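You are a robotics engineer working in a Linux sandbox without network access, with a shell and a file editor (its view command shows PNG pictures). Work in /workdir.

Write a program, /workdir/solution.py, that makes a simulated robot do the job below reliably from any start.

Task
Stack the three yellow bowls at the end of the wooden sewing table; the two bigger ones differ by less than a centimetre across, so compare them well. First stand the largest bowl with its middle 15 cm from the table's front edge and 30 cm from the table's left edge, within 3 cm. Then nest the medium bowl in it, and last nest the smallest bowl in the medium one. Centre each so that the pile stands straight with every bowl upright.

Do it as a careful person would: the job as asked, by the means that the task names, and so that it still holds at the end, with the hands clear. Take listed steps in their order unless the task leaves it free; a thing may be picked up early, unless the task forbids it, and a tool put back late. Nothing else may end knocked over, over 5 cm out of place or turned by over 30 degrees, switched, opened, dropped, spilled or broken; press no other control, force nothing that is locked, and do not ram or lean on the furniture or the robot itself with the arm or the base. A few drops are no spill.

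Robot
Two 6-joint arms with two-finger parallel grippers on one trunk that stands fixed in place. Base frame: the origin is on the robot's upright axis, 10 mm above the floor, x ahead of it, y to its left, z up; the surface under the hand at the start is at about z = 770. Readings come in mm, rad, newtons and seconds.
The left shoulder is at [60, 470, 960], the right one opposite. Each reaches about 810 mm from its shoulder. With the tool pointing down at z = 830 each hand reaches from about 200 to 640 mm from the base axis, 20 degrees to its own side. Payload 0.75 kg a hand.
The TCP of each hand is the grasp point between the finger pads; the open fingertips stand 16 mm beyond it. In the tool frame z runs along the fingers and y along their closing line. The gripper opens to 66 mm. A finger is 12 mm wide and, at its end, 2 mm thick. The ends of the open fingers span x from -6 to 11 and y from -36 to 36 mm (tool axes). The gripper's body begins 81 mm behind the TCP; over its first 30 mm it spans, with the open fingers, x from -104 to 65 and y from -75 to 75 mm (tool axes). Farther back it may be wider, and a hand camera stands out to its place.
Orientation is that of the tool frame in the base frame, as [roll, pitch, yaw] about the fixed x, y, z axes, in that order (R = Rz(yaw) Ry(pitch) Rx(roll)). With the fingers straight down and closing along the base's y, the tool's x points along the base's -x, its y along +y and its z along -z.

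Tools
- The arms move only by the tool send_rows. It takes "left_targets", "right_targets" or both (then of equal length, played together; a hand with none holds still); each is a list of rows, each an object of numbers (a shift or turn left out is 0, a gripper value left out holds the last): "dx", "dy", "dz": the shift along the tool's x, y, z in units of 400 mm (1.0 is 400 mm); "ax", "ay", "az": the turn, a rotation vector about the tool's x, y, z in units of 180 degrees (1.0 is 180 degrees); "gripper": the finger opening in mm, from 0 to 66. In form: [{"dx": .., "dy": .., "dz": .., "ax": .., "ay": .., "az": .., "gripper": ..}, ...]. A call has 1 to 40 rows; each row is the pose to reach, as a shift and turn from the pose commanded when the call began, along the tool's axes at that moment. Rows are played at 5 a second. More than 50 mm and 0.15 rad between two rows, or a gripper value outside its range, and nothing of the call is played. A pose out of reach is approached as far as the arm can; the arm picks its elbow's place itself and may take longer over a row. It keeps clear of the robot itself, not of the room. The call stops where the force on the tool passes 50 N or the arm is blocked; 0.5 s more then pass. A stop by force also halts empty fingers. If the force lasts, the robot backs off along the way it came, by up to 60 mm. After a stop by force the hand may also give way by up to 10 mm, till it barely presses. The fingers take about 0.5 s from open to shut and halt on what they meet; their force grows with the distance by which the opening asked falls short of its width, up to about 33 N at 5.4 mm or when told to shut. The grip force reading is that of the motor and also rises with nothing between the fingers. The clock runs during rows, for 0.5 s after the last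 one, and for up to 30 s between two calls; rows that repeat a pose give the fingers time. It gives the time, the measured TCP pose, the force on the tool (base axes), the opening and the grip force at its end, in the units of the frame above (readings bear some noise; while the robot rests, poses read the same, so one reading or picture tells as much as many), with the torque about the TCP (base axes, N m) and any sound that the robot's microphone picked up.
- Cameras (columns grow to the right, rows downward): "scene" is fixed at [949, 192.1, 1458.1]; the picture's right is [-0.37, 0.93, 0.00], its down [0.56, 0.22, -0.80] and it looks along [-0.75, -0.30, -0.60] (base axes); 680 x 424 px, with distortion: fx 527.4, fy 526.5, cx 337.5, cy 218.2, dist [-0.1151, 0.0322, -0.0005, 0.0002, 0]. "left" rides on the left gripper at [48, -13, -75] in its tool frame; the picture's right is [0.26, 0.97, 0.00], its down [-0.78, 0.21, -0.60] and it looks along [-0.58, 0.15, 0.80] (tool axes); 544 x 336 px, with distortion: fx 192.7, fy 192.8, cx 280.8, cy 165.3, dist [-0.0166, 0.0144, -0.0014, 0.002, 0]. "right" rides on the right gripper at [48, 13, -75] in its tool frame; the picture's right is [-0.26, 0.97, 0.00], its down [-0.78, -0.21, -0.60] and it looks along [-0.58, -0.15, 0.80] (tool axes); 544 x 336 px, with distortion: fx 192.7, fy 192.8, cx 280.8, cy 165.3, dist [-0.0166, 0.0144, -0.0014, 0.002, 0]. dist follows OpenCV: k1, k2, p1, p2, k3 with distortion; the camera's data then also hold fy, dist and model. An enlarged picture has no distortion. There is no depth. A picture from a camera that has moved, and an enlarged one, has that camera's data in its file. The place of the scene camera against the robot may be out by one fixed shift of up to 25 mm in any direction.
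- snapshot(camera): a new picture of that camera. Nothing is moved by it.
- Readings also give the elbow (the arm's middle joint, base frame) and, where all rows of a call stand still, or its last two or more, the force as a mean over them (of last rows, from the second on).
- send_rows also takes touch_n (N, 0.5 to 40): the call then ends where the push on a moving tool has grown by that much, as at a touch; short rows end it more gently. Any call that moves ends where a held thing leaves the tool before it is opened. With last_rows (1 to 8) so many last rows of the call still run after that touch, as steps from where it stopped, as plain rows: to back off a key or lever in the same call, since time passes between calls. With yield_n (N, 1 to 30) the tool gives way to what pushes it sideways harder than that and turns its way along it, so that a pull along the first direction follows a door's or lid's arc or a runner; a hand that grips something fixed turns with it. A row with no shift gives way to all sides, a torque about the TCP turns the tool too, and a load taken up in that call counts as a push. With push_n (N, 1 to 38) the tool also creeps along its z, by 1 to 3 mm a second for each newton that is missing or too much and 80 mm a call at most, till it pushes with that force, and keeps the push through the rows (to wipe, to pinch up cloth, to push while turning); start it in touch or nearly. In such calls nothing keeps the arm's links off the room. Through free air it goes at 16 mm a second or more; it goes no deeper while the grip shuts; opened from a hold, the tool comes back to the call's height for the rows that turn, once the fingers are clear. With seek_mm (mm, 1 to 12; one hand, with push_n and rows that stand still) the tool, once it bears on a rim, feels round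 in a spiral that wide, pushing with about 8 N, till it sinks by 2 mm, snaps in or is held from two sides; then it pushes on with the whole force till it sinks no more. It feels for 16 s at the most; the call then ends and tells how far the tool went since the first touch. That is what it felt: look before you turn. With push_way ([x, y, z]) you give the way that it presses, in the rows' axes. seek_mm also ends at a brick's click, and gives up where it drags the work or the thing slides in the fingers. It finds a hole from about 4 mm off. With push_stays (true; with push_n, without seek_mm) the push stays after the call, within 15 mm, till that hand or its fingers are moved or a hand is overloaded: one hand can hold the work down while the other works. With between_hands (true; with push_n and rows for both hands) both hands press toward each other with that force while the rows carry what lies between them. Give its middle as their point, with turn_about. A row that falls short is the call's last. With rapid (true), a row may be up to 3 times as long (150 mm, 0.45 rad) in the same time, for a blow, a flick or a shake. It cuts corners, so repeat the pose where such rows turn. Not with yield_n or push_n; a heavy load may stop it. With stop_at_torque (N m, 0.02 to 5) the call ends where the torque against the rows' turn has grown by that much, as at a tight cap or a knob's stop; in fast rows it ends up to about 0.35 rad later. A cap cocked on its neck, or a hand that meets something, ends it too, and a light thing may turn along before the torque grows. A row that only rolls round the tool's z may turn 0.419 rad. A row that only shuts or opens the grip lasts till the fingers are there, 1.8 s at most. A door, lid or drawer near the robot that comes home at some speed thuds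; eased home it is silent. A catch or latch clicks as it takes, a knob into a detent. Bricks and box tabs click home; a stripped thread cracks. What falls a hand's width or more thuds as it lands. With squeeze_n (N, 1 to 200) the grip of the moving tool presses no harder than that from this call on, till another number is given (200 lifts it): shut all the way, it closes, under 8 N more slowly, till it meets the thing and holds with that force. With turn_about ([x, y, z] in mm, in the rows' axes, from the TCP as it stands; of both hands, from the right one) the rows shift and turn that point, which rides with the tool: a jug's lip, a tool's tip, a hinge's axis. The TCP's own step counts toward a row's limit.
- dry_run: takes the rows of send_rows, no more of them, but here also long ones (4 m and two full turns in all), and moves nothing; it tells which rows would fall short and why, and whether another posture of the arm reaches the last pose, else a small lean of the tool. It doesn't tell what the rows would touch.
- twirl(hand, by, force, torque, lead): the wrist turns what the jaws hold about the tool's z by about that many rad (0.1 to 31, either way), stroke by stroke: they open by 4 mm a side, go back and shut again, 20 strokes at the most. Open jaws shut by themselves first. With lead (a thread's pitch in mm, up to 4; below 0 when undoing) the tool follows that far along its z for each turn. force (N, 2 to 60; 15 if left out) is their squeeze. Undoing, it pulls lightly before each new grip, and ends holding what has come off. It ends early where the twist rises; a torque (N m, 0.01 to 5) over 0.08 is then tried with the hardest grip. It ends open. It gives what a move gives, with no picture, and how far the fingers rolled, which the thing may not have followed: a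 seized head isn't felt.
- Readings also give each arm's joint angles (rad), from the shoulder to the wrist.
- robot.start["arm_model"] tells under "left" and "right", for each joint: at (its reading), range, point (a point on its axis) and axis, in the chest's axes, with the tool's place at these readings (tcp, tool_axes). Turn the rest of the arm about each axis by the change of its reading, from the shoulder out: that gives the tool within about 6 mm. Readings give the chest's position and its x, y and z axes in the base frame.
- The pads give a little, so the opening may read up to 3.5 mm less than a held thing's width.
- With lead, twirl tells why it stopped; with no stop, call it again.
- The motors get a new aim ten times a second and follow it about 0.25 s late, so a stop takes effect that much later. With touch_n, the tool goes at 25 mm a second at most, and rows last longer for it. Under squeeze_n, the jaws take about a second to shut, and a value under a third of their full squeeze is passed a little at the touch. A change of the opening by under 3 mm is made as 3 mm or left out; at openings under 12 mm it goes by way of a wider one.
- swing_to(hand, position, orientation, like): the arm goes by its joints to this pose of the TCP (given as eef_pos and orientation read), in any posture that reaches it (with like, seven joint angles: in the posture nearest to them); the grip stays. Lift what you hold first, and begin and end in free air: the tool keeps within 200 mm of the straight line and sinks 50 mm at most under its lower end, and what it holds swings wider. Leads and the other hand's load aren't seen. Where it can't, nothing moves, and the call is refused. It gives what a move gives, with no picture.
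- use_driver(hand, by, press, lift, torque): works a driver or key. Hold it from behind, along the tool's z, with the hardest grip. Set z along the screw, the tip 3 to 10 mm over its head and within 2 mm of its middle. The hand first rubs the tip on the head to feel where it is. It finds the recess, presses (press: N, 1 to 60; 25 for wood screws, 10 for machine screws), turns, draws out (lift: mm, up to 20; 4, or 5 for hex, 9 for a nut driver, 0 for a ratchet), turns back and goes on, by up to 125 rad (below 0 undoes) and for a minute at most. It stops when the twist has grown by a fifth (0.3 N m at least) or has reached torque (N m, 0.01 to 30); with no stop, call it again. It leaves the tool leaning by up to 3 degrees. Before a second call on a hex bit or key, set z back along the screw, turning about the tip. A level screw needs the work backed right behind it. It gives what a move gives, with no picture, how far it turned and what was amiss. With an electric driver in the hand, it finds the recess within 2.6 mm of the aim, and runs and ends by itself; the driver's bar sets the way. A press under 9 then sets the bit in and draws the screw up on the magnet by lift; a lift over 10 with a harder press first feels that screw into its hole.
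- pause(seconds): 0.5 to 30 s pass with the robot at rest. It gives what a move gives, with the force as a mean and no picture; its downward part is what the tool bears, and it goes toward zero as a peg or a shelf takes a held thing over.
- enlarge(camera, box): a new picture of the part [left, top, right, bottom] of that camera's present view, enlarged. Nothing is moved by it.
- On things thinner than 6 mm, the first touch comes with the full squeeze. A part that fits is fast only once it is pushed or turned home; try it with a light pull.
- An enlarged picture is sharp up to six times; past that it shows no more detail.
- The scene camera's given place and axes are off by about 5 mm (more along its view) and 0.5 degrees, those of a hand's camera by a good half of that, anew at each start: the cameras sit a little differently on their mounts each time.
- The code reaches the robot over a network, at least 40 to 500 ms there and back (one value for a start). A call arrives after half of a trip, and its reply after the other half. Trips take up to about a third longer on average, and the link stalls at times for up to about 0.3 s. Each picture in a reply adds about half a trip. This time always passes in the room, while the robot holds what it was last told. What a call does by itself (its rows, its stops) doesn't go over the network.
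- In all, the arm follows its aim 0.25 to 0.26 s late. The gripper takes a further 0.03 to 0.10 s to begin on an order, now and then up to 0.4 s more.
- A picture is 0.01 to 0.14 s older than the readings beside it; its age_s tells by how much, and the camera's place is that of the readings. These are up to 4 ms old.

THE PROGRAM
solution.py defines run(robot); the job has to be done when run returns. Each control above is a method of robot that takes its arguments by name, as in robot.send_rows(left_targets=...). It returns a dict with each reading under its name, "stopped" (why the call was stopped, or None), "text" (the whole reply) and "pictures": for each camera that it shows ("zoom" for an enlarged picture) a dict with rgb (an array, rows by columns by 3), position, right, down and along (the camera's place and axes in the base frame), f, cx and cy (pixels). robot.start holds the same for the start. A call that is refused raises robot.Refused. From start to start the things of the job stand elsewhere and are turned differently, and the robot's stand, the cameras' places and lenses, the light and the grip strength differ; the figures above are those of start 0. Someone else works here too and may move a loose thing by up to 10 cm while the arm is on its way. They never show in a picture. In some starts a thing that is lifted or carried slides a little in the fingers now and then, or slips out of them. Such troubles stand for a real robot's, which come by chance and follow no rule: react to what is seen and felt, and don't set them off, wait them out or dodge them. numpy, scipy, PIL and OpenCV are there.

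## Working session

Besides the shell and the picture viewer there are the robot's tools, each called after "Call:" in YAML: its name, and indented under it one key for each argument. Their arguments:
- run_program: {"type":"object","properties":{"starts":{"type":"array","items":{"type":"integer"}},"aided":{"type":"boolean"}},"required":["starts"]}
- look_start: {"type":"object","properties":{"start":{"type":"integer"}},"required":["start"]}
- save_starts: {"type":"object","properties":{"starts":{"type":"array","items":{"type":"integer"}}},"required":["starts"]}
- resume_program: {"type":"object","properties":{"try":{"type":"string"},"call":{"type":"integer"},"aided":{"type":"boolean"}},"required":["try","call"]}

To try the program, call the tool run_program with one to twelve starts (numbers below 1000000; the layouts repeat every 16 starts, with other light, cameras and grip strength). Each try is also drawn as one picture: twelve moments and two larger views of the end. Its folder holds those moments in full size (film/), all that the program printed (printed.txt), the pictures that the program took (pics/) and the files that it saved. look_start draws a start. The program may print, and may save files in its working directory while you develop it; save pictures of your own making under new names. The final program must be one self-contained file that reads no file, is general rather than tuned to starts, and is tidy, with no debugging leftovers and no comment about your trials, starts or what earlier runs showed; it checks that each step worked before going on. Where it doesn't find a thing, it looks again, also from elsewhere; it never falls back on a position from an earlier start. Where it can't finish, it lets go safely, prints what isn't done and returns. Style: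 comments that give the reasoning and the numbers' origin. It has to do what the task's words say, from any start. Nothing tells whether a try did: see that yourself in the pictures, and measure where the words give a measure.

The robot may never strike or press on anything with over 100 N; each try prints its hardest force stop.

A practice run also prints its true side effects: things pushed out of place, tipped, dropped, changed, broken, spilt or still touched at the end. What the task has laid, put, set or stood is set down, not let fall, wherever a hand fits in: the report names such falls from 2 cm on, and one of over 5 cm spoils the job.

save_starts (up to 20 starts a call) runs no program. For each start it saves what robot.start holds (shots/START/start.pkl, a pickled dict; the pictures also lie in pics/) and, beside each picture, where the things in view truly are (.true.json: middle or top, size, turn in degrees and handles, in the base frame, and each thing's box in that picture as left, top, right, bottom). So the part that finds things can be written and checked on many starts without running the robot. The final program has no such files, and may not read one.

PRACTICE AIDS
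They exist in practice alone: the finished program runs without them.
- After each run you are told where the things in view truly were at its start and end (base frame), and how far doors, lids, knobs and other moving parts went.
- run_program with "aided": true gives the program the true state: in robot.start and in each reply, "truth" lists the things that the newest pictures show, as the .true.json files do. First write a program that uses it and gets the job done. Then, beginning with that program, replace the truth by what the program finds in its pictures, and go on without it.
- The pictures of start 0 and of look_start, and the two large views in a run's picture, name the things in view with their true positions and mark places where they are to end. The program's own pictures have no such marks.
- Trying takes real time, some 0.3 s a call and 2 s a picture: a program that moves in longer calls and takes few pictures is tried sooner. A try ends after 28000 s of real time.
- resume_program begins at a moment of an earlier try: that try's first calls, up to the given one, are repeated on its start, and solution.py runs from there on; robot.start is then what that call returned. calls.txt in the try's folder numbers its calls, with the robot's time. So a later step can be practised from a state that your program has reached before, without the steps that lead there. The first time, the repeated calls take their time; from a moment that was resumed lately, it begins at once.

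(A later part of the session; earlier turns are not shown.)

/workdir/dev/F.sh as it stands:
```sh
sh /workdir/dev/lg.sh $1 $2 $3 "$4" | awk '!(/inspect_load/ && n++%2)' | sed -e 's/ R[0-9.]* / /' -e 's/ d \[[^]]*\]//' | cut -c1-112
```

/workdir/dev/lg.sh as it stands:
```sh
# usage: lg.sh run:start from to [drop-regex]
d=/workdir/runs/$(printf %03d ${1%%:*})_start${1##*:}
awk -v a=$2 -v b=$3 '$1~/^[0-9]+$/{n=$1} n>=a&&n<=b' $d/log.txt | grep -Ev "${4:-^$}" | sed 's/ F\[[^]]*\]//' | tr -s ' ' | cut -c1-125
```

```bash
cd /workdir/dev; sh F.sh 35:168 0 62 'park|close_up'
```

```text
 TRUE l [446 4 821] tilt 0 foot 776 75.5
 TRUE m [450 14 850] tilt 22 foot 806 71.5
 TRUE s [ 365 -146 809] tilt 0 foot 775 57.75
 3 fit fit [444. 12.5 881.5] tilt [1.3 5.1] m0.97 s0.71 m err [-6.9 -5.1 -9.8]
 3 fit fit [444.5 13. 882.1] tilt [2.5 3.3] m0.97 s0.69 m err [-7.3 -3.4 -9.3]
 3 fit fit [442.6 19. 899.3] tilt [-3.2 30.8] m0.50 s0.67 m err [ -5.1 -17.3 14.4]
 3 fit fit [444.1 19.3 899.1] tilt [-7.4 30. ] m0.65 s0.64 m err [ -0.6 -16.4 14.2]
 3 fit fit [446.5 29. 913.2] tilt [-2.6 39.9] m0.52 s0.85 m err [ -1.6 -13.9 33.5]
 3 fit fit [448.9 29.5 912.4] tilt [-4.5 34.6] m0.60 s0.88 m err [ 2.2 -9.5 29.4]
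 3 fit fit [444. 12.6 881.4] tilt [0.3 5.3] m0.95 s0.72 m err [-6.2 -5.2 -9.9]
 3 fit fit [444.6 13. 882.1] tilt [2.2 3.4] m0.98 s0.72 m err [-7. -3.5 -9.3]
 3 fit fit [442.7 16.3 899.4] tilt [-10. 27.8] m0.56 s0.68 m err [ -0. -17.8 13.8]
 3 fit fit [444.3 16.2 899.1] tilt [-8.4 25.5] m0.63 s0.68 m err [ 0.4 -16.2 12.4]
 3 fit fit [435.4 29.3 913. ] tilt [-19. 36.4] m0.29 s0.84 m err [ -0.8 -11.1 34.1]
 3 fit fit [441.9 30. 911.1] tilt [-20.9 35.6] m0.49 s0.80 m err [ 7.1 -9.7 32.3]
 3 fit fit [443.9 12.6 881.4] tilt [-0.4 5.1] m0.94 s0.72 m err [-5.8 -5.1 -9.9]
 3 fit fit [444.6 13. 882.1] tilt [2.1 3.5] m0.95 s0.70 m err [-7. -3.6 -9.3]
 3 fit fit [438. 14.3 899.7] tilt [-24.2 19.4] m0.43 s0.64 m err [ 5.5 -13.8 14.8]
 3 fit fit [439.4 13.9 899.6] tilt [-23.1 18.1] m0.40 s0.65 m err [ 6.1 -13.2 13.9]
 3 fit fit [427.1 25.7 912.7] tilt [-31.3 27. ] m0.34 s0.78 m err [-0.2 -7.9 34. ]
 3 fit fit [430.6 29.7 909.2] tilt [-33.5 23.3] m0.35 s0.69 m err [ 4.9 -1.2 30.1]
 3 fit fit [444.1 12.5 881.4] tilt [-0.7 4.7] m0.92 s0.72 m err [ -5.3 -4.9 -10. ]
 3 fit fit [444.6 13. 882.1] tilt [2.1 3.2] m0.98 s0.72 m err [-6.9 -3.3 -9.3]
 3 fit fit [434.7 12.9 899.1] tilt [-31.6 15.4] m0.47 s0.63 m err [ 7.6 -12.3 16.4]
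 3 fit fit [436.3 15.2 897.6] tilt [-31.6 19.5] m0.50 s0.63 m err [ 9.2 -13. 16. ]
 3 fit fit [432. 19.2 909.8] tilt [-42.9 14.8] m0.45 s0.73 m err [13. -5.6 34.5]
 3 fit fit [432.9 20.1 908.9] tilt [-42.7 16.3] m0.42 s0.68 m err [13.9 -5.7 34. ]
 3 fit fit [444.1 12.4 881.3] tilt [-0.6 3.9] m0.92 s0.72 m err [ -5.4 -4.4 -10.1]
 3 fit fit [444.5 13. 882.1] tilt [2.2 3.4] m0.98 s0.72 m err [-7.1 -3.5 -9.3]
 3 fit fit [431.6 8.6 900.7] tilt [-32. 7.6] m0.39 s0.63 m err [ 4.7 -10.9 16.7]
 3 fit fit [432.3 10.1 900. ] tilt [-33.1 11.5] m0.37 s0.61 m err [ 6.3 -12.2 17.1]
 3 fit fit [421.5 10. 912.8] tilt [-45.4 1. ] m0.26 s0.73 m err [ 4.4 -4.7 37.5]
 3 fit fit [428.8 12.6 910.2] tilt [-45.9 3.9] m0.38 s0.70 m err [12. -4.2 35.5]
 3 fit fit [444.1 12.4 881.4] tilt [0.1 3. ] m0.95 s0.72 m err [ -5.9 -3.9 -10. ]
 3 fit fit [444.6 13. 882.1] tilt [2.2 3.1] m0.98 s0.69 m err [-7. -3.3 -9.3]
 3 fit fit [439.2 4.4 897.8] tilt [ -9.7 -20.1] m0.95 s0.66 m err [-3.8 5. 9.6]
 3 fit fit [439.7 3.6 897.9] tilt [ -8. -20.4] m0.95 s0.65 m err [-4.5 4.4 9.5]
 3 fit fit [418.1 -1. 916. ] tilt [-44.9 -11.3] m0.26 s0.83 m err [ 0.6 -6.8 41.6]
 3 fit fit [418.4 -0.6 915.8] tilt [-45.5 -10.6] m0.26 s0.75 m err [ 1.3 -6.9 41.7]
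 3 fit fit [437.5 0.7 887.9] tilt [ -9.3 -21.6] m0.98 s0.46 m err [-5.7 2.4 0. ]
 3 fit fit [437.4 -0.1 888.6] tilt [ -8.5 -21.2] m0.96 s0.47 m err [-6.5 1.2 0.6]
 3 fit fit [439.3 3.7 897.1] tilt [ -9. -20.6] m0.97 s0.63 m err [-4.2 4.6 8.9]
 3 fit fit [439.8 3.6 896.7] tilt [ -8.4 -20.9] m0.97 s0.61 m err [-4.1 4.8 8.5]
 3 fit fit [426.9 -12.3 917. ] tilt [-32.8 -36.2] m0.33 s1.00 m err [ 0.7 -0.1 45.3]
 3 fit fit [427. -13.1 917.3] tilt [-36.7 -36. ] m0.45 s0.86 m err [ 3.5 -1. 48.9]
 3 fit fit [437.2 1.6 887.5] tilt [ -8.7 -22.9] m0.93 s0.45 m err [-6.5 4.2 -0.1]
 3 fit fit [437.3 0.1 888.5] tilt [ -8.3 -21.6] m0.98 s0.46 m err [-6.7 1.7 0.6]
 3 fit fit [439.8 3.5 897.1] tilt [ -8.4 -21.2] m0.95 s0.61 m err [-4.1 4.9 9. ]
 3 fit fit [439.9 3.6 896.8] tilt [ -8.4 -21. ] m0.92 s0.61 m err [-4. 4.8 8.7]
 3 fit fit [431.6 -15.4 916.9] tilt [-20.3 -45.4] m0.42 s1.00 m err [-3.7 3.5 46.3]
 3 fit fit [432. -15.8 917.1] tilt [-20.4 -45.9] m0.43 s0.85 m err [-3.2 3.5 47.2]
 3 fit fit [436.8 2.8 886.8] tilt [ -8. -24.6] m0.91 s0.45 m err [-7.4 6.6 -0.3]
 3 fit fit [437.2 0.7 888. ] tilt [ -8.2 -22.5] m0.96 s0.45 m err [-6.9 3. 0.3]
 3 fit fit [439.7 2.6 898.2] tilt [ -6.7 -20.2] m0.90 s0.68 m err [-5.5 3.2 9.7]
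 3 fit fit [439.2 2.6 897.9] tilt [ -7.2 -19.4] m0.92 s0.72 m err [-5.6 2.7 9.2]
 3 fit fit [438.3 -5.2 911. ] tilt [ 4.8 -44.6] m0.25 s0.74 m err [-15.2 13.1 35.1]
 3 fit fit [439.8 -1.9 908.7] tilt [ 5.5 -41.7] m0.40 s0.70 m err [-14.2 14.3 30.5]
 3 fit fit [444.5 12.2 881.5] tilt [4.4 0.6] m0.95 s0.71 m err [-8.7 -2.3 -9.9]
 3 fit fit [444.6 13. 882.2] tilt [3.2 2.6] m0.95 s0.70 m err [-7.7 -2.9 -9.2]
 3 fit fit [440.1 3.2 899.4] tilt [ -5.9 -20.2] m0.92 s0.74 m err [-5.7 3.8 10.8]
 3 fit fit [439.6 3.4 899.1] tilt [ -7.2 -19.6] m0.89 s0.74 m err [-5.2 3.6 10.5]
 3 fit fit [450.4 -13.8 915.1] tilt [ 19. -42.7] m0.27 s0.76 m err [-13.4 3.1 41.1]
 3 fit fit [452.4 -13.8 914.7] tilt [ 20.2 -44.6] m0.35 s0.79 m err [-12.2 4.5 43.2]
 3 fit fit [444.6 12.2 881.5] tilt [4.9 1.2] m0.97 s0.71 m err [-9. -2.7 -9.8]
 3 fit fit [444.6 13.1 882.2] tilt [3.1 2.6] m0.97 s0.70 m err [-7.6 -2.8 -9.2]
 3 fit fit [446.8 4.9 899.2] tilt [ 20.5 -26.2] m0.49 s0.62 m err [-18. 9.8 15.4]
 3 fit fit [447.4 6.6 898.5] tilt [ 19. -28.2] m0.50 s0.60 m err [-16.4 13. 15.1]
 3 fit fit [454.3 1.8 911. ] tilt [ 31.8 -34.1] m0.39 s0.70 m err [-18.7 12.5 36.9]
 3 fit fit [456. 4.9 909.3] tilt [ 33.8 -33.5] m0.45 s0.72 m err [-18.5 15.1 36.1]
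 3 fit fit [444.6 12.3 881.5] tilt [5.8 1.1] m0.95 s0.72 m err [-9.6 -2.4 -9.7]
 3 fit fit [444.8 13.1 882.2] tilt [3.2 2.5] m0.97 s0.70 m err [-7.6 -2.7 -9.2]
 3 fit fit [448.5 7.5 899.6] tilt [ 30.8 -12.7] m0.48 s0.64 m err [-23.7 2.7 15.9]
 3 fit fit [448. 9. 899.2] tilt [ 30.6 -11.3] m0.41 s0.62 m err [-24.1 3.2 15. ]
 3 fit fit [458.1 8.8 911.5] tilt [ 39.9 -21.7] m0.42 s0.74 m err [-20.8 10.5 36.2]
 3 fit fit [458.8 10.8 910.1] tilt [ 41.9 -20.8] m0.51 s0.74 m err [-21.6 11.8 36.2]
 3 fit fit [444.5 12.4 881.6] tilt [5.7 2.1] m0.95 s0.72 m err [-9.6 -3.1 -9.7]
 3 fit fit [444.8 13. 882.2] tilt [3. 2.8] m0.98 s0.69 m err [-7.4 -3. -9.2]
 3 fit fit [447. 11.9 899.7] tilt [27. -0.8] m0.55 s0.67 m err [-22.6 -1.5 13.1]
 3 fit fit [445.8 13.3 900.1] tilt [23.1 1.7] m0.56 s0.75 m err [-20.9 -1.9 12.1]
 3 fit fit [459.7 16.4 911.3] tilt [44. -4.8] m0.51 s0.79 m err [-22.2 5.8 35. ]
 3 fit fit [459.3 17.2 910.1] tilt [44.9 -6.7] m0.49 s0.80 m err [-23.3 8.1 34.8]
 3 fit fit [444.5 12.3 881.6] tilt [5.2 2.7] m0.93 s0.71 m err [-9.2 -3.7 -9.7]
 3 fit fit [444.7 13.1 882.3] tilt [3.2 2.8] m0.98 s0.69 m err [-7.6 -2.9 -9.1]
 3 fit fit [447.3 14.1 900.3] tilt [28.3 8.2] m0.54 s0.68 m err [-23.2 -5.8 14.7]
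 3 fit fit [446.9 14.2 900.6] tilt [26.4 4.9] m0.56 s0.69 m err [-22.2 -3.4 13.9]
 3 fit fit [455.9 23.2 913.4] tilt [32.9 12.3] m0.54 s0.87 m err [-18. 0.2 30.6]
 3 fit fit [453.7 22.1 914.6] tilt [28.9 8. ] m0.68 s0.96 m err [-17.3 2.3 29.3]
 3 fit fit [444.4 12.4 881.6] tilt [4.1 3.7] m0.95 s0.70 m err [-8.6 -4.2 -9.7]
 3 fit fit [444.7 13.1 882.2] tilt [2.9 3. ] m0.98 s0.69 m err [-7.4 -3.1 -9.1]
 3 fit fit [447.9 16.7 899.2] tilt [21.2 20.6] m0.64 s0.76 m err [-17.4 -12.2 13.7]
 3 fit fit [447.9 16.9 898.8] tilt [20.3 18.7] m0.61 s0.79 m err [-16.8 -10.7 12.4]
 3 fit fit [454.3 25. 913.8] tilt [29.6 31.6] m0.61 s0.79 m err [-17.1 -11.9 36.6]
 3 fit fit [454. 24.9 913. ] tilt [28.7 32.5] m0.61 s0.78 m err [-16.8 -12.6 35.9]
 3 fit fit [444.2 12.5 881.5] tilt [2.8 4.1] m0.97 s0.73 m err [-7.9 -4.5 -9.8]
 3 fit fit [444.6 13. 882.2] tilt [2.6 3.2] m0.97 s0.69 m err [-7.3 -3.3 -9.2]
 3 fit fit [446.9 18.4 898.5] tilt [10.7 28.7] m0.65 s0.75 m err [-10.9 -16.3 13.4]
 3 fit fit [447.2 18.9 897.8] tilt [ 9.9 28.8] m0.64 s0.74 m err [-10. -16. 12.7]
 3 fit fit [451.6 27.9 913.1] tilt [13.3 41.7] m0.64 s0.78 m err [ -8. -16.3 36.3]
 3 fit fit [451.9 28.1 912.2] tilt [12.6 41.7] m0.64 s0.78 m err [ -7.2 -16.1 35.2]
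 stock [([441, 8], 75.1, 0, False), ([437, 0], 71.6, 0, False), ([360, -140], 56.9, 0, False)]
 6 t94 l pick<stand n21 at [ 434 93 1016] err [-17.3 49.4 -9. ] w43.9 REACH 
Setback: the left arm fell short (no reason given).
 9 fit fit [444. 12.6 881.5] tilt [1.5 5.2] m0.98 s0.71 m err [-7.1 -5.2 -9.9]
 9 fit fit [444.5 13. 882.1] tilt [2.4 3.1] m0.97 s0.70 m err [-7.2 -3.2 -9.3]
 9 fit fit [443. 18.8 899.3] tilt [-2.5 31. ] m0.55 s0.68 m err [ -5.2 -17.6 14.5]
 9 fit fit [444.4 19.2 899.3] tilt [-5.7 29.3] m0.62 s0.65 m err [ -1.5 -16.1 13.9]
 9 fit fit [445.8 28.9 913.2] tilt [-2.2 41. ] m0.49 s0.84 m err [ -2.7 -14.8 34.3]
 9 fit fit [448.2 29.9 912.6] tilt [-5.6 36. ] m0.59 s0.89 m err [ 2.3 -10.2 30.6]
 9 fit fit [444. 12.5 881.4] tilt [0.2 5.2] m0.93 s0.72 m err [-6.2 -5.2 -9.9]
 9 fit fit [444.5 13. 882.1] tilt [2. 3.4] m0.98 s0.70 m err [-6.9 -3.4 -9.3]
 9 fit fit [443.1 15.9 899.2] tilt [-9.9 26.2] m0.57 s0.68 m err [ 0.3 -17.1 13.1]
 9 fit fit [444.1 14.8 899.7] tilt [-8.8 23.9] m0.64 s0.71 m err [ 0.5 -16.5 12.6]
 9 fit fit [436.4 28.5 913. ] tilt [-16.5 38.9] m0.29 s0.82 m err [ -1.6 -13.6 35. ]
 9 fit fit [442.4 29.6 911.1] tilt [-19.5 36.6] m0.43 s0.81 m err [ 6.5 -10.9 32.4]
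 9 fit fit [444. 12.6 881.4] tilt [-0.2 5.1] m0.95 s0.72 m err [-5.8 -5.2 -9.9]
 9 fit fit [444.5 13. 882.1] tilt [2. 3.3] m0.97 s0.70 m err [-6.9 -3.4 -9.3]
 9 fit fit [437.8 14.9 899.2] tilt [-24.8 20.4] m0.48 s0.62 m err [ 5.7 -13.9 14.9]
 9 fit fit [438.5 14.8 899.2] tilt [-25.1 19.3] m0.45 s0.63 m err [ 6.7 -13.2 14.6]
 9 fit fit [434.1 24.4 910.9] tilt [-34.4 24.2] m0.41 s0.75 m err [ 9. -7.1 32.7]
 9 fit fit [436.7 24.5 909.7] tilt [-34.5 24.8] m0.42 s0.70 m err [11.7 -7.4 31.8]
 9 fit fit [444.1 12.5 881.3] tilt [-0.8 4.7] m0.92 s0.72 m err [ -5.3 -4.9 -10. ]
 9 fit fit [444.5 13. 882.1] tilt [1.9 3.3] m0.98 s0.70 m err [-6.9 -3.3 -9.3]
 9 fit fit [436. 13.1 898.8] tilt [-29.9 16.4] m0.41 s0.65 m err [ 7.7 -12.8 15.5]
 9 fit fit [436.5 14.6 898.1] tilt [-30.6 18.6] m0.51 s0.64 m err [ 8.7 -12.9 15.7]
 9 fit fit [425.1 20. 910.6] tilt [-39.9 14. ] m0.28 s0.68 m err [ 4. -4.1 32.6]
 9 fit fit [431.1 21.3 908.5] tilt [-40.3 17.1] m0.45 s0.67 m err [10.3 -5.1 31.7]
 9 fit fit [444.1 12.4 881.3] tilt [-0.6 3.9] m0.90 s0.72 m err [ -5.4 -4.5 -10.1]
 9 fit fit [444.5 12.9 882. ] tilt [2.3 3.2] m0.97 s0.72 m err [-7.2 -3.4 -9.4]
 9 fit fit [429.1 9.3 900.8] tilt [-35.6 8.4] m0.37 s0.62 m err [ 4.8 -10.8 18.9]
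 9 fit fit [430.2 10.9 899.9] tilt [-37.3 11. ] m0.39 s0.60 m err [ 7.2 -11. 19.4]
 9 fit fit [424.5 10.9 911.4] tilt [-43.6 0.3] m0.26 s0.71 m err [ 6.1 -3.4 34.5]
 9 fit fit [430.3 13.8 908.8] tilt [-45.6 6.7] m0.45 s0.70 m err [13.4 -5. 34.1]
 9 fit fit [444.1 12.3 881.5] tilt [0.5 3. ] m0.95 s0.72 m err [ -6.3 -3.8 -10. ]
 9 fit fit [444.6 13. 882.1] tilt [2.1 3.2] m0.98 s0.70 m err [-6.9 -3.3 -9.3]
 9 fit fit [438.7 3.6 898.1] tilt [ -9. -19.2] m0.92 s0.72 m err [-4.8 3.5 9.6]
 9 fit fit [439. 2.7 898.1] tilt [ -7.1 -19.4] m0.94 s0.72 m err [-5.9 2.7 9.4]
 9 fit fit [418.9 -0.6 915.5] tilt [-45. -10.4] m0.29 s0.78 m err [ 1.5 -7.1 40.9]
 9 fit fit [419.4 0.5 914.7] tilt [-45.4 -8.8] m0.27 s0.72 m err [ 2.3 -7.1 40.2]
 9 fit fit [437.5 0.7 887.9] tilt [ -9.3 -21.5] m0.98 s0.47 m err [-5.8 2.3 0. ]
 9 fit fit [437.4 -0.1 888.7] tilt [ -8.5 -21.1] m0.94 s0.47 m err [-6.5 1.2 0.6]
 9 fit fit [439.1 3.4 897.2] tilt [ -8.8 -20.4] m0.92 s0.64 m err [-4.5 4.2 8.9]
 9 fit fit [439.8 3.5 896.6] tilt [ -8.4 -20.8] m0.95 s0.61 m err [-4.1 4.6 8.5]
 9 fit fit [426.2 -12.1 916.9] tilt [-32.8 -35.7] m0.26 s1.00 m err [-0. -0.2 44.8]
 9 fit fit [426.8 -13.1 917.2] tilt [-36.2 -36.2] m0.47 s0.86 m err [ 3. -0.9 48.6]
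 9 fit fit [437.2 1.5 887.4] tilt [ -8.6 -22.9] m0.98 s0.45 m err [-6.5 4.1 -0.1]
 9 fit fit [437.2 0.2 888.6] tilt [ -8.3 -21.5] m0.98 s0.46 m err [-6.8 1.8 0.6]
 9 fit fit [439.8 3.3 897.1] tilt [ -8.3 -21. ] m0.93 s0.61 m err [-4.2 4.4 9. ]
 9 fit fit [440.1 3.4 896.8] tilt [ -8.5 -20.7] m0.93 s0.61 m err [-3.8 4.4 8.6]
 9 fit fit [431.7 -15.5 916.9] tilt [-19.7 -45.6] m0.39 s1.00 m err [-4. 3.6 46.3]
 9 fit fit [432.2 -15.6 917. ] tilt [-20. -46.2] m0.48 s0.85 m err [-3.3 3.9 47.1]
 9 fit fit [436.9 2.5 887. ] tilt [ -8.1 -24.1] m0.93 s0.45 m err [-7.2 6. -0.2]
 9 fit fit [436.9 1.4 887.9] tilt [ -8.2 -23. ] m0.96 s0.45 m err [-7.2 4.1 0.3]
 9 fit fit [439.5 2.6 898.2] tilt [ -6.6 -20.2] m0.91 s0.68 m err [-5.7 3.2 9.7]
 9 fit fit [439. 2.7 897.9] tilt [ -7.1 -19.4] m0.92 s0.73 m err [-5.8 2.7 9.2]
 9 fit fit [438.6 -19.5 918.8] tilt [ 0.7 -53.9] m0.50 s0.89 m err [-11.9 5.6 54.8]
 9 fit fit [437.9 -19.6 919.2] tilt [ 1.7 -54.4] m0.51 s0.90 m err [-13.4 5.7 56.2]
 9 fit fit [444.5 12.1 881.6] tilt [4.3 0.7] m0.97 s0.71 m err [-8.6 -2.4 -9.8]
 9 fit fit [444.7 13. 882.3] tilt [3.1 2.6] m0.98 s0.70 m err [-7.6 -2.9 -9.1]
 9 fit fit [440. 3.2 899.5] tilt [ -5.8 -20.2] m0.88 s0.74 m err [-5.9 3.8 10.9]
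 9 fit fit [439.4 3.4 899.1] tilt [ -6.9 -19.5] m0.97 s0.72 m err [-5.5 3.5 10.5]
 9 fit fit [451.9 -14.4 915.2] tilt [ 19.1 -44.9] m0.31 s0.76 m err [-12. 4.2 43.5]
 9 fit fit [452.2 -14.5 915.3] tilt [ 19.1 -45.4] m0.30 s0.79 m err [-11.6 4.4 44.2]
 9 fit fit [444.5 12.2 881.5] tilt [5.2 1. ] m0.95 s0.71 m err [-9.3 -2.5 -9.8]
 9 fit fit [444.7 13.1 882.3] tilt [3.3 2.6] m0.97 s0.70 m err [-7.7 -2.8 -9.1]
 9 fit fit [446.9 3.8 899.9] tilt [ 28.2 -20.7] m0.45 s0.64 m err [-23.6 4.8 17.1]
 9 fit fit [447.3 5.4 899.5] tilt [ 29.7 -17.8] m0.45 s0.67 m err [-24.2 4.2 16.4]
 9 fit fit [456.3 1.7 910.5] tilt [ 31.5 -32.1] m0.40 s0.71 m err [-16.5 11. 34.7]
 9 fit fit [455.5 6.1 908.7] tilt [ 35.1 -28.7] m0.43 s0.67 m err [-19.9 12.8 33.3]
 9 fit fit [444.6 12.4 881.5] tilt [5.7 1.3] m0.94 s0.72 m err [-9.5 -2.5 -9.8]
 9 fit fit [444.7 13.1 882.2] tilt [3.1 2.7] m0.98 s0.70 m err [-7.5 -2.9 -9.2]
 9 fit fit [448.4 7.3 899.6] tilt [ 30.5 -13.1] m0.51 s0.64 m err [-23.7 2.8 15.8]
 9 fit fit [448.2 8.9 899.1] tilt [ 31.1 -10.8] m0.46 s0.63 m err [-24.3 2.7 15.2]
 9 fit fit [457.6 8.9 911.6] tilt [ 38.5 -22.5] m0.47 s0.76 m err [-20.3 11.2 35.5]
 9 fit fit [458.2 10.6 910.1] tilt [ 39.7 -22.5] m0.45 s0.73 m err [-20.6 12.9 35. ]
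 9 fit fit [444.6 12.3 881.5] tilt [5.7 2.2] m0.95 s0.72 m err [-9.5 -3.3 -9.8]
 9 fit fit [444.7 13.1 882.2] tilt [3.1 2.8] m0.97 s0.70 m err [-7.5 -3. -9.2]
 9 fit fit [446.6 12.4 899.6] tilt [27.6 0.4] m0.56 s0.70 m err [-23.4 -1.8 13.2]
 9 fit fit [445.5 13.4 899.7] tilt [24.3 2.3] m0.57 s0.74 m err [-22. -2.2 12.1]
 9 fit fit [458.8 15.6 912. ] tilt [42.1 -6.8] m0.47 s0.80 m err [-21.7 6.5 34.3]
 9 fit fit [457.7 17. 910.9] tilt [40.6 -6.3] m0.50 s0.79 m err [-21.7 7.6 32. ]
 9 fit fit [444.5 12.3 881.5] tilt [5.1 2.6] m0.93 s0.71 m err [-9.2 -3.6 -9.8]
 9 fit fit [444.7 13. 882.2] tilt [2.9 2.8] m0.98 s0.69 m err [-7.4 -3.1 -9.2]
 9 fit fit [448.6 13.6 900.2] tilt [29.5 6.6] m0.56 s0.67 m err [-22.8 -5.2 14.9]
 9 fit fit [446.9 14.2 900.5] tilt [27.5 4.8] m0.56 s0.69 m err [-23.1 -3.3 14.3]
 9 fit fit [457.6 23.4 912.6] tilt [36.6 13.1] m0.55 s0.84 m err [-18.9 -0.1 32.1]
 9 fit fit [455.8 24.6 912.8] tilt [30.9 11.2] m0.61 s0.84 m err [-16.6 2.5 28.8]
< truncated lines 187-367 >
...9 895.8] tilt [-26.1 -11.8] m0.33 s0.54 l err [ 7.3 15.4 38.8]
 39 fit fit [429.1 5.9 913.8] tilt [-41.5 -11.6] m0.19 s0.75 l err [ 5.2 5.3 65.5]
 39 fit fit [425. 6.8 915. ] tilt [-45. -4.4] m0.17 s0.76 l err [ 3.6 1. 68.5]
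 39 fit fit [451.9 16.6 881.8] tilt [1.9 2.5] m1.00 s0.70 l err [-3.5 5.9 19.3]
 39 fit fit [452.6 17. 882.2] tilt [3.7 2.6] m1.00 s0.71 l err [-4.1 6.1 19.8]
 39 fit fit [441.1 8.6 899.2] tilt [-25.3 -24. ] m0.31 s0.54 l err [ 5.4 17. 45.3]
 39 fit fit [441.4 11. 897.7] tilt [-25.6 -23.4] m0.30 s0.55 l err [ 5.9 19. 43.7]
 39 fit fit [433.7 0.7 912.9] tilt [-26.6 -34. ] m0.13 s0.75 l err [-1. 16.3 64.7]
 39 fit fit [436. 6.8 909.3] tilt [-24.7 -34.8] m0.31 s0.70 l err [-0. 23. 60.6]
 39 fit fit [452.2 16.4 881.8] tilt [3.2 1.4] m0.98 s0.71 l err [-4.2 6.4 19.4]
 39 fit fit [452.7 17.1 882.2] tilt [4.1 2.5] m1.00 s0.72 l err [-4.3 6.3 19.9]
 39 fit fit [444.4 6.4 899.9] tilt [-10.6 -29.3] m0.34 s0.57 l err [-1.9 18.7 44.1]
 39 fit fit [444.7 8.3 898.8] tilt [-11.9 -22.8] m0.33 s0.57 l err [-0.6 15.8 40.7]
 39 fit fit [439. -2.7 912.7] tilt [-14. -40.8] m0.14 s0.76 l err [-4.9 17.9 64.4]
 39 fit fit [439.9 3.5 909.9] tilt [-14.6 -41.9] m0.25 s0.74 l err [-3.5 24.8 62.6]
 39 fit fit [452.4 16.2 881.9] tilt [4.4 1.1] m0.98 s0.71 l err [-4.8 6.4 19.5]
 39 fit fit [452.7 17. 882.3] tilt [4.2 2.4] m1.00 s0.72 l err [-4.4 6.3 20. ]
 39 fit fit [448.3 5.4 900.3] tilt [ -1. -30.1] m0.32 s0.56 l err [-5. 18.2 44. ]
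 39 fit fit [449.4 7.5 899.6] tilt [ -3.8 -29.8] m0.33 s0.56 l err [-1.8 20.1 43.2]
 39 fit fit [447.6 -7.8 914.4] tilt [ 3. -42.6] m0.14 s0.75 l err [-8.6 14. 65.7]
 39 fit fit [448.1 -6.7 913.7] tilt [ 3.1 -43.1] m0.16 s0.75 l err [-8.2 15.5 65.5]
 39 fit fit [452.8 16.1 881.9] tilt [5.7 0.6] m0.98 s0.70 l err [-5.4 6.7 19.6]
 39 fit fit [452.9 17. 882.4] tilt [4.6 2.2] m1.00 s0.72 l err [-4.5 6.4 20. ]
 39 fit fit [453. 7. 899.6] tilt [ 10.6 -29.9] m0.35 s0.60 l err [-8.7 19.6 44.1]
 39 fit fit [454.2 10. 898.2] tilt [ 12.4 -30. ] m0.37 s0.59 l err [-8.8 22.7 43. ]
 39 fit fit [459.9 -10.2 915.8] tilt [ 21.5 -43.1] m0.25 s0.79 l err [-9.6 12. 72.4]
 39 fit fit [461.1 -10. 915.4] tilt [ 21.5 -43.8] m0.24 s0.77 l err [-8.5 12.8 72.7]
 39 fit fit [453.1 16.1 881.9] tilt [6.8 0.6] m0.97 s0.72 l err [-5.8 6.7 19.7]
 39 fit fit [452.9 17. 882.4] tilt [4.6 2.4] m1.00 s0.72 l err [-4.4 6.3 20.1]
 39 fit fit [455.7 9.1 899.9] tilt [ 20.1 -24. ] m0.53 s0.65 l err [-12.9 17.5 44.1]
 39 fit fit [456.4 11.7 898.8] tilt [ 21.4 -21.4] m0.48 s0.66 l err [-13.1 18.3 42.6]
 39 fit fit [463.5 4.7 912. ] tilt [ 32.9 -33.8] m0.30 s0.73 l err [-14.3 20.1 67.4]
 39 fit fit [465.8 8. 909.7] tilt [ 35.6 -34.5] m0.42 s0.71 l err [-14. 24. 67.9]
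 39 fit fit [453.3 16.1 881.9] tilt [7.2 0.8] m0.97 s0.72 l err [-6. 6.6 19.8]
 39 fit fit [453. 16.9 882.4] tilt [4.9 2.3] m1.00 s0.72 l err [-4.5 6.3 20.1]
 39 fit fit [459.3 16. 896.7] tilt [ 27.9 -14.3] m0.53 s0.61 l err [-14.9 17.4 40.9]
 39 fit fit [459.1 20.5 893.9] tilt [12.4 -5.1] m0.82 s0.73 l err [-3.9 15.2 32.6]
 39 fit fit [467.9 12.2 911.9] tilt [ 39.4 -22.7] m0.41 s0.74 l err [-14.7 19.6 65.7]
 39 fit fit [468.7 15.8 910. ] tilt [ 42.5 -19.6] m0.46 s0.75 l err [-16.1 21. 65. ]
 39 fit fit [453.3 16.4 881.9] tilt [7.3 1.6] m0.97 s0.72 l err [-6.1 6.3 19.8]
 39 fit fit [453. 17. 882.5] tilt [4.9 2.3] m1.00 s0.72 l err [-4.6 6.4 20.2]
 39 fit fit [458.1 16.6 899.8] tilt [33.7 4.2] m0.43 s0.70 l err [-20.3 4.5 45.4]
 39 fit fit [458.5 19.8 897.8] tilt [30.4 3.9] m0.42 s0.62 l err [-17.5 7.9 41.7]
 39 fit fit [468.5 19.8 912.5] tilt [42.8 -5.6] m0.47 s0.81 l err [-16.5 14.9 64.2]
 39 fit fit [471.1 26.6 908.2] tilt [41.8 -9.7] m0.51 s0.74 l err [-13.1 24.6 59.6]
 39 fit fit [452.8 16.5 881.9] tilt [6.4 2.3] m0.98 s0.74 l err [-5.8 5.9 19.7]
 39 fit fit [452.8 17.1 882.5] tilt [4.5 2.3] m1.00 s0.72 l err [-4.4 6.5 20.2]
 39 fit fit [457.7 17.1 901.2] tilt [31.7 8.6] m0.49 s0.68 l err [-19.2 1.9 46.2]
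 39 fit fit [459.3 17.2 900.8] tilt [33.8 5.6] m0.54 s0.64 l err [-19.2 4.2 46.5]
 39 fit fit [469.4 35.1 908.2] tilt [37.6 15.5] m0.66 s0.80 l err [-11.8 14.9 58. ]
 39 fit fit [469.3 37. 907.4] tilt [36.8 17. ] m0.84 s0.76 l err [-11.4 15.7 57.1]
 39 fit fit [453.3 17.8 881.2] tilt [6.9 5.2] m1.00 s0.69 l err [-5.7 5.1 19.2]
 39 fit fit [452.8 17.2 882.4] tilt [4.4 2.7] m1.00 s0.72 l err [-4.4 6.2 20.1]
 39 fit fit [460.4 28.7 893.6] tilt [20.4 17.2] m0.79 s0.72 l err [-8.4 7.2 35.9]
 39 fit fit [461.2 30.1 891.9] tilt [17.6 13.7] m0.95 s0.76 l err [-5.5 11.2 32.7]
 39 fit fit [465.5 35.9 909.1] tilt [29.8 24. ] m0.72 s0.75 l err [-10.1 9.5 57.2]
 39 fit fit [467.2 37.2 906.8] tilt [33.4 21.1] m0.81 s0.75 l err [-11. 12.9 55.8]
 39 fit fit [452.9 18.8 881. ] tilt [4.9 7.9] m0.98 s0.72 l err [-4.6 4.1 19. ]
 39 fit fit [453.7 19.1 881.4] tilt [5.5 6.4] m1.00 s0.71 l err [-4.3 5.4 19.4]
 39 fit fit [457.5 28.2 894.7] tilt [ 7.1 26.5] m0.69 s0.72 l err [-1.6 -0. 37.3]
 39 fit fit [458.6 30.8 891.8] tilt [ 4.4 21.7] m0.91 s0.74 l err [ 1.3 6.1 32.6]
 39 fit fit [462.1 38. 909.6] tilt [12.6 41.4] m0.68 s0.79 l err [-1. -1. 61.5]
 39 fit fit [465.7 41. 905.5] tilt [11.9 40.6] m0.85 s0.72 l err [ 3.1 2.6 56.5]
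 stock [([449, 13], 75.5, 0, False), ([463, 194], 71.7, 0, False), ([360, -140], 56.9, 0, False)]
 42 t145 l pick<nest n10 at [376 246 974] err [-1.8 2.6 -6.8] w43.7 
 43 fit seek [465.2 188. 872.7] tilt [1.7 1.2] m0.99 s0.82
 44 t147 l pick<nest n6 at [400 227 911] err [ 0.8 -1.6 1.5] w43.7 
 45 fit sight [466.7 191.9 872.2] tilt [ 0.5 -0.2] m0.98 s0.76 m err [-0.7 -0.9 11.7]
 46 t149 l pick<nest n6 at [407 226 870] err [ 0.3 -0.8 -0.2] w43.7 
 47 fit sight [467.1 192.4 869.2] tilt [-0.4 -1.7] m0.97 s0.75 m err [0.4 0.6 8.7]
 48 t151 l pick<nest n5 at [407 225 868] err [-0.2 -0.2 -1.2] w3.4 
 49 t152 l pick<nest n5 at [406 227 894] err [-1.1 1.5 -4.8] w3.4 
 TRUE m [468 199 842] tilt 3 foot 798 71.5
 50 fit best_fit [470.2 197.6 889.5] tilt [ 1.6 -1.2] m0.86 s0.51 m err [ 1. -0.6 6. ]
 50 fit best_fit [469.7 198.2 890.3] tilt [ 2. -0.9] m0.90 s0.48 m err [ 0.3 -0.2 6.8]
 50 fit best_fit [471. 197.2 887.6] tilt [ 0.5 -1.3] m0.88 s0.51 m err [ 2.6 -0.8 4.1]
 50 fit best_fit [470.7 197.8 888.2] tilt [ 0.6 -1.2] m0.86 s0.50 m err [ 2.3 -0.3 4.7]
 50 fit best_fit [473.1 192.4 870.7] tilt [ 8.1 -3.1] m0.47 s0.61 m err [ -0.8 -4.4 -12.3]
 50 fit best_fit [472.7 193.1 872.2] tilt [ 7.6 -3.2] m0.52 s0.60 m err [ -0.8 -3.5 -10.8]
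 50 fit best_fit [470.2 197.7 888.4] tilt [ 0.6 -1.8] m0.86 s0.50 m err [ 1.8 -0. 4.9]
 depth 12
 51 t155 l carry_low<nest n7 at [498 177 910] err [-0.9 0.4 5.9] w0.0 stopped in row 6 (left hand): the held thi
Setback: the bowl is not in the fingers.
 TRUE m [503 174 819] tilt 0 foot 776 71.5
 56 fit fit [452.2 18.9 881.1] tilt [2.5 8.4] m1.00 s0.71 l err [-3.6 3.8 19.1]
 56 fit fit [452.7 17.4 882.3] tilt [3.7 3.1] m1.00 s0.71 l err [-4. 6.2 20. ]
 56 fit fit [451.9 21.1 901.2] tilt [-4.7 29.5] m0.43 s0.65 l err [ 1.3 -9.3 44.8]
 56 fit fit [451.5 22.8 900.7] tilt [-8. 30.] m0.53 s0.65 l err [ 3.3 -8. 44.9]
 56 fit fit [459.6 41. 908.3] tilt [-5.1 39.4] m0.73 s0.79 l err [ 9.3 3.5 57.4]
 56 fit fit [461. 42.5 906.3] tilt [-5.1 40.1] m0.70 s0.79 l err [10.7 4.5 55.9]
 56 fit fit [451.3 17.4 881.8] tilt [0.5 5.1] m1.00 s0.71 l err [-3.1 4.7 19.5]
 56 fit fit [452.5 17.3 882.4] tilt [3.1 3. ] m1.00 s0.72 l err [-3.8 6.2 20.1]
 56 fit fit [449.4 23.2 899.4] tilt [-14.7 25.5] m0.39 s0.68 l err [ 6. -4.3 42.8]
 56 fit fit [453.2 26.4 897.2] tilt [-11.2 26.6] m0.41 s0.64 l err [ 7.3 -1.9 40.3]
 56 fit fit [444.5 33.4 913.7] tilt [-19.9 38. ] m0.30 s0.82 l err [ 4.9 -3.1 65.2]
 56 fit fit [449.1 33.8 912.8] tilt [-21.4 36.2] m0.39 s0.80 l err [10.6 -1.4 63.6]
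 56 fit fit [451.4 17.3 881.8] tilt [0.3 4.7] m1.00 s0.72 l err [-2.8 4.9 19.5]
 56 fit fit [452.5 17.2 882.4] tilt [3.1 2.8] m1.00 s0.72 l err [-3.7 6.1 20. ]
 56 fit fit [442.9 19.5 900.9] tilt [-23.6 24.5] m0.27 s0.66 l err [ 6. -7.3 46.5]
 56 fit fit [444. 19.1 901.2] tilt [-21.6 21.2] m0.33 s0.60 l err [ 5.7 -5.2 44.9]
 56 fit fit [434.1 31.8 912.5] tilt [-35.2 26.7] m0.30 s0.78 l err [ 5.6 3.4 65.1]
 56 fit fit [441.6 30. 911.6] tilt [-41. 23.9] m0.35 s0.76 l err [17.3 3.7 67.4]
 56 fit fit [451.3 17.1 881.8] tilt [-0. 4.4] m0.98 s0.72 l err [-2.7 4.9 19.5]
 56 fit fit [452.5 17.2 882.4] tilt [3. 2.8] m1.00 s0.72 l err [-3.7 6.1 20. ]
 56 fit fit [445. 17.9 898.6] tilt [-30.7 9.5] m0.44 s0.64 l err [13.3 2.1 43.3]
 56 fit fit [447.3 20.4 896.6] tilt [-28.8 13.6] m0.44 s0.63 l err [14.1 1.6 41.1]
 56 fit fit [429. 25.6 912.3] tilt [-41.3 14.2] m0.30 s0.75 l err [ 4.9 6.3 64.4]
 56 fit fit [431.4 26.4 911.2] tilt [-44.8 12.6] m0.31 s0.71 l err [ 9.8 8.3 66. ]
 56 fit fit [451.3 17. 881.8] tilt [-0. 3.6] m0.98 s0.72 l err [-2.7 5.4 19.4]
 56 fit fit [452.5 17.1 882.3] tilt [3.1 2.7] m1.00 s0.72 l err [-3.8 6.2 19.9]
 56 fit fit [442.5 13.9 899.3] tilt [-35.4 -0.8] m0.33 s0.57 l err [14.2 5.5 45.7]
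 56 fit fit [444.2 15. 898.6] tilt [-35.3 -2. ] m0.35 s0.57 l err [15.8 7.4 45. ]
 56 fit fit [426.1 13.3 914.8] tilt [-45. 0.9] m0.19 s0.77 l err [ 4.7 3.6 68.2]
 56 fit fit [426.7 14.7 914. ] tilt [-46.3 2. ] m0.22 s0.73 l err [ 6.3 4.2 68.7]
 56 fit fit [451.5 16.6 881.8] tilt [0.9 2.6] m0.97 s0.70 l err [-3.1 5.7 19.4]
 56 fit fit [452.5 17.1 882.2] tilt [3.2 2.6] m1.00 s0.72 l err [-3.9 6.2 19.8]
 56 fit fit [440.2 12.2 898.9] tilt [-29.1 -14. ] m0.28 s0.57 l err [ 7.3 13.3 43.6]
 56 fit fit [441.7 14.2 897. ] tilt [-27.1 -16.5] m0.32 s0.53 l err [ 7.3 17.2 41.4]
 56 fit fit [429.4 4.8 914.2] tilt [-40.6 -13.8] m0.17 s0.79 l err [ 4.8 5.8 65.7]
 56 fit fit [436.5 10.9 909.5] tilt [-41.4 -13.5] m0.21 s0.74 l err [12.5 11.7 61.6]
 56 fit fit [451.7 16.4 881.8] tilt [1.7 2. ] m1.00 s0.70 l err [-3.6 5.9 19.4]
 56 fit fit [452.6 17. 882.2] tilt [3.7 2.4] m1.00 s0.71 l err [-4.1 6.2 19.8]
 56 fit fit [440.7 9.5 898.6] tilt [-23.8 -23.6] m0.34 s0.55 l err [ 3.9 17.6 43.9]
 56 fit fit [441.8 12.6 896.5] tilt [-25.6 -20.4] m0.33 s0.53 l err [ 6.3 18.4 41.4]
 56 fit fit [433.2 -0.5 913.6] tilt [-29.4 -33. ] m0.14 s0.76 l err [ 0.4 14.4 66.1]
 56 fit fit [434.8 7.2 909.7] tilt [-28.3 -33.8] m0.30 s0.74 l err [ 1.3 22.7 62.1]
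 56 fit fit [452. 16.3 881.8] tilt [2.9 1.4] m1.00 s0.70 l err [-4. 6.2 19.3]
 56 fit fit [452.5 16.9 882.2] tilt [3.6 2.4] m1.00 s0.72 l err [-4.1 6.2 19.8]
 56 fit fit [444.8 7.1 898.7] tilt [-12.2 -24.5] m0.36 s0.55 l err [-0.4 15.8 41.2]
 56 fit fit [445.1 9. 897.2] tilt [-11.7 -20.2] m0.38 s0.59 l err [-0.4 14.6 38.3]
 56 fit fit [441. -6.6 914.1] tilt [-15.4 -40.5] m0.11 s0.79 l err [-1.9 13.7 66. ]
 56 fit fit [441.6 1.9 910.3] tilt [-11.8 -39.6] m0.26 s0.74 l err [-3.9 21.6 60.5]
 56 fit fit [452.3 16.1 881.8] tilt [4. 1.1] m0.98 s0.71 l err [-4.6 6.3 19.4]
 56 fit fit [452.6 17. 882.3] tilt [3.8 2.3] m1.00 s0.72 l err [-4.2 6.3 19.9]
 56 fit fit [451.8 7. 898.1] tilt [ -3.2 -32. ] m0.25 s0.56 l err [ 0.1 21.2 42.7]
 56 fit fit [452.7 11.2 896.7] tilt [ -1.6 -27.7] m0.40 s0.55 l err [-0.1 22.3 39.4]
 56 fit fit [447.5 -8.7 914.9] tilt [ 2.5 -43.5] m0.11 s0.78 l err [-8.3 13.8 66.9]
 56 fit fit [447.1 -6.2 913.7] tilt [ 1.2 -43.5] m0.12 s0.75 l err [-7.8 16.3 65.7]
 56 fit fit [452.8 16. 881.9] tilt [5.7 0.5] m0.98 s0.70 l err [-5.4 6.6 19.6]
 56 fit fit [452.9 16.9 882.4] tilt [4.6 2.2] m1.00 s0.72 l err [-4.5 6.4 20. ]
 56 fit fit [452.8 6.8 899.6] tilt [ 11.3 -30.8] m0.39 s0.59 l err [-9.4 20.1 44.5]
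 56 fit fit [454.4 9. 898.5] tilt [ 12.4 -33.7] m0.40 s0.58 l err [-8.6 24.4 45.1]
 56 fit fit [459.8 -10.3 915.7] tilt [ 21.4 -43.2] m0.22 s0.79 l err [-9.7 12. 72.3]
 56 fit fit [462.4 -10.7 915.1] tilt [ 24.2 -44.8] m0.21 s0.80 l err [-9.1 12.7 75.1]
 56 fit fit [452.9 16.1 881.9] tilt [6.4 0.6] m0.98 s0.70 l err [-5.7 6.6 19.6]
 56 fit fit [452.9 17. 882.4] tilt [4.7 2.1] m0.98 s0.72 l err [-4.5 6.5 20.1]
 56 fit fit [456.1 10.7 898.5] tilt [ 21.8 -21.4] m0.48 s0.64 l err [-13.7 17.2 42.4]
 56 fit fit [456.2 11.9 897.9] tilt [ 21.4 -20.4] m0.47 s0.59 l err [-13.3 17.7 41.4]
 56 fit fit [464.3 4.9 911.7] tilt [ 33.2 -34.4] m0.32 s0.76 l err [-13.7 20.7 67.8]
 56 fit fit [464.7 10.9 908.5] tilt [ 29.5 -36.1] m0.49 s0.69 l err [-10.7 28.1 63.3]
 56 fit fit [453.1 16. 881.9] tilt [7. 0.8] m0.98 s0.70 l err [-6. 6.5 19.7]
 56 fit fit [453. 16.9 882.4] tilt [4.9 2.2] m1.00 s0.72 l err [-4.6 6.4 20.1]
 56 fit fit [457.3 13.7 898.2] tilt [ 24. -17.4] m0.53 s0.62 l err [-14. 17.4 41.7]
 56 fit fit [458.6 20.2 894.1] tilt [11.5 -5.5] m0.77 s0.73 l err [-3.8 15.2 32.6]
 56 fit fit [469. 12.3 911.3] tilt [ 41.5 -22.4] m0.42 s0.74 l err [-15. 19.5 66.7]
 56 fit fit [469.6 13.4 910.5] tilt [ 41.4 -27. ] m0.49 s0.77 l err [-14.4 23.9 68.5]
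 56 fit fit [453.2 16.3 881.9] tilt [7.4 1.3] m0.97 s0.71 l err [-6.1 6.3 19.7]
 56 fit fit [452.9 17. 882.4] tilt [4.8 2.2] m1.00 s0.72 l err [-4.6 6.4 20.1]
 56 fit fit [457.9 14.7 900.7] tilt [31.5 1.6] m0.38 s0.72 l err [-18.9 4.5 45.1]
 56 fit fit [458. 19.3 898.2] tilt [28.4 2.3] m0.40 s0.61 l err [-16.5 8.6 41.2]
 56 fit fit [469.4 17.1 913.3] tilt [41.6 -4.2] m0.37 s0.79 l err [-14.8 11.2 63.9]
 56 fit fit [467.6 19.9 912.9] tilt [39.8 -8.7] m0.49 s0.82 l err [-15.3 17.1 62.7]
 56 fit fit [452.6 16.7 882. ] tilt [5.6 2.7] m0.98 s0.74 l err [-5.5 5.8 19.7]
 56 fit fit [452.9 17.1 882.6] tilt [4.4 2.3] m1.00 s0.72 l err [-4.3 6.4 20.2]
 56 fit fit [457.8 17.2 900.9] tilt [32. 8.6] m0.51 s0.68 l err [-19.4 1.9 46.1]
 56 fit fit [458.2 16.7 901.6] tilt [33.6 7.3] m0.53 s0.68 l err [-20.1 2.4 47.3]
 56 fit fit [466.6 24.2 914.7] tilt [37.3 13.4] m0.40 s0.89 l err [-14.4 5.5 63.7]
 56 fit fit [468.9 35.5 908.6] tilt [36.3 14.3] m0.79 s0.81 l err [-11.4 16.1 57.2]
 56 fit fit [453.2 18. 881.2] tilt [6.6 5.6] m1.00 s0.69 l err [-5.5 5. 19.2]
 56 fit fit [452.9 17.2 882.5] tilt [4.4 2.7] m1.00 s0.72 l err [-4.3 6.3 20.1]
 56 fit fit [460.6 28.9 893.2] tilt [20.2 16.8] m0.79 s0.72 l err [-8. 7.8 35.3]
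 56 fit fit [461.2 30.1 891.8] tilt [17.4 13.6] m0.95 s0.76 l err [-5.4 11.2 32.5]
 56 fit fit [465.4 35.8 908.9] tilt [29.5 23.8] m0.72 s0.75 l err [-10. 9.6 56.8]
 56 fit fit [467.1 37.1 906.7] tilt [33.3 20.9] m0.83 s0.75 l err [-11. 13. 55.5]
 56 fit fit [453.1 18.7 880.9] tilt [5.3 7.5] m1.00 s0.72 l err [-4.8 4.2 19. ]
 56 fit fit [453.6 19. 881.5] tilt [5.4 6.4] m1.00 s0.71 l err [-4.4 5.4 19.4]
 56 fit fit [457.8 28.4 894.4] tilt [ 7. 26.5] m0.69 s0.72 l err [-1.2 0.2 36.9]
 56 fit fit [458.5 31. 891.7] tilt [ 4.7 21.7] m0.92 s0.74 l err [ 1.2 6.3 32.5]
 56 fit fit [462. 37.9 909.5] tilt [12.4 41.6] m0.68 s0.79 l err [-1. -1.2 61.5]
 56 fit fit [465.5 41.1 905.3] tilt [11.1 41. ] m0.85 s0.72 l err [ 3.5 2.4 56.5]
 stock [([449, 13], 75.5, 0, False), ([498, 175], 71.9, 0, False), ([360, -140], 56.9, 0, False)]
 59 t166 l pick<nest n11 at [411 228 975] err [-1.9 4.3 -6.4] w43.7 
 60 fit seek [503.6 170.2 874.3] tilt [0.6 0.6] m0.97 s0.81
 61 t168 l pick<nest n6 at [437 208 910] err [ 0.8 -2.2 0.1] w43.7 
 62 fit sight [503.4 173.1 872.8] tilt [-0.1 -0.6] m0.98 s0.79 m err [ 0.5 -0.4 12.3]
```

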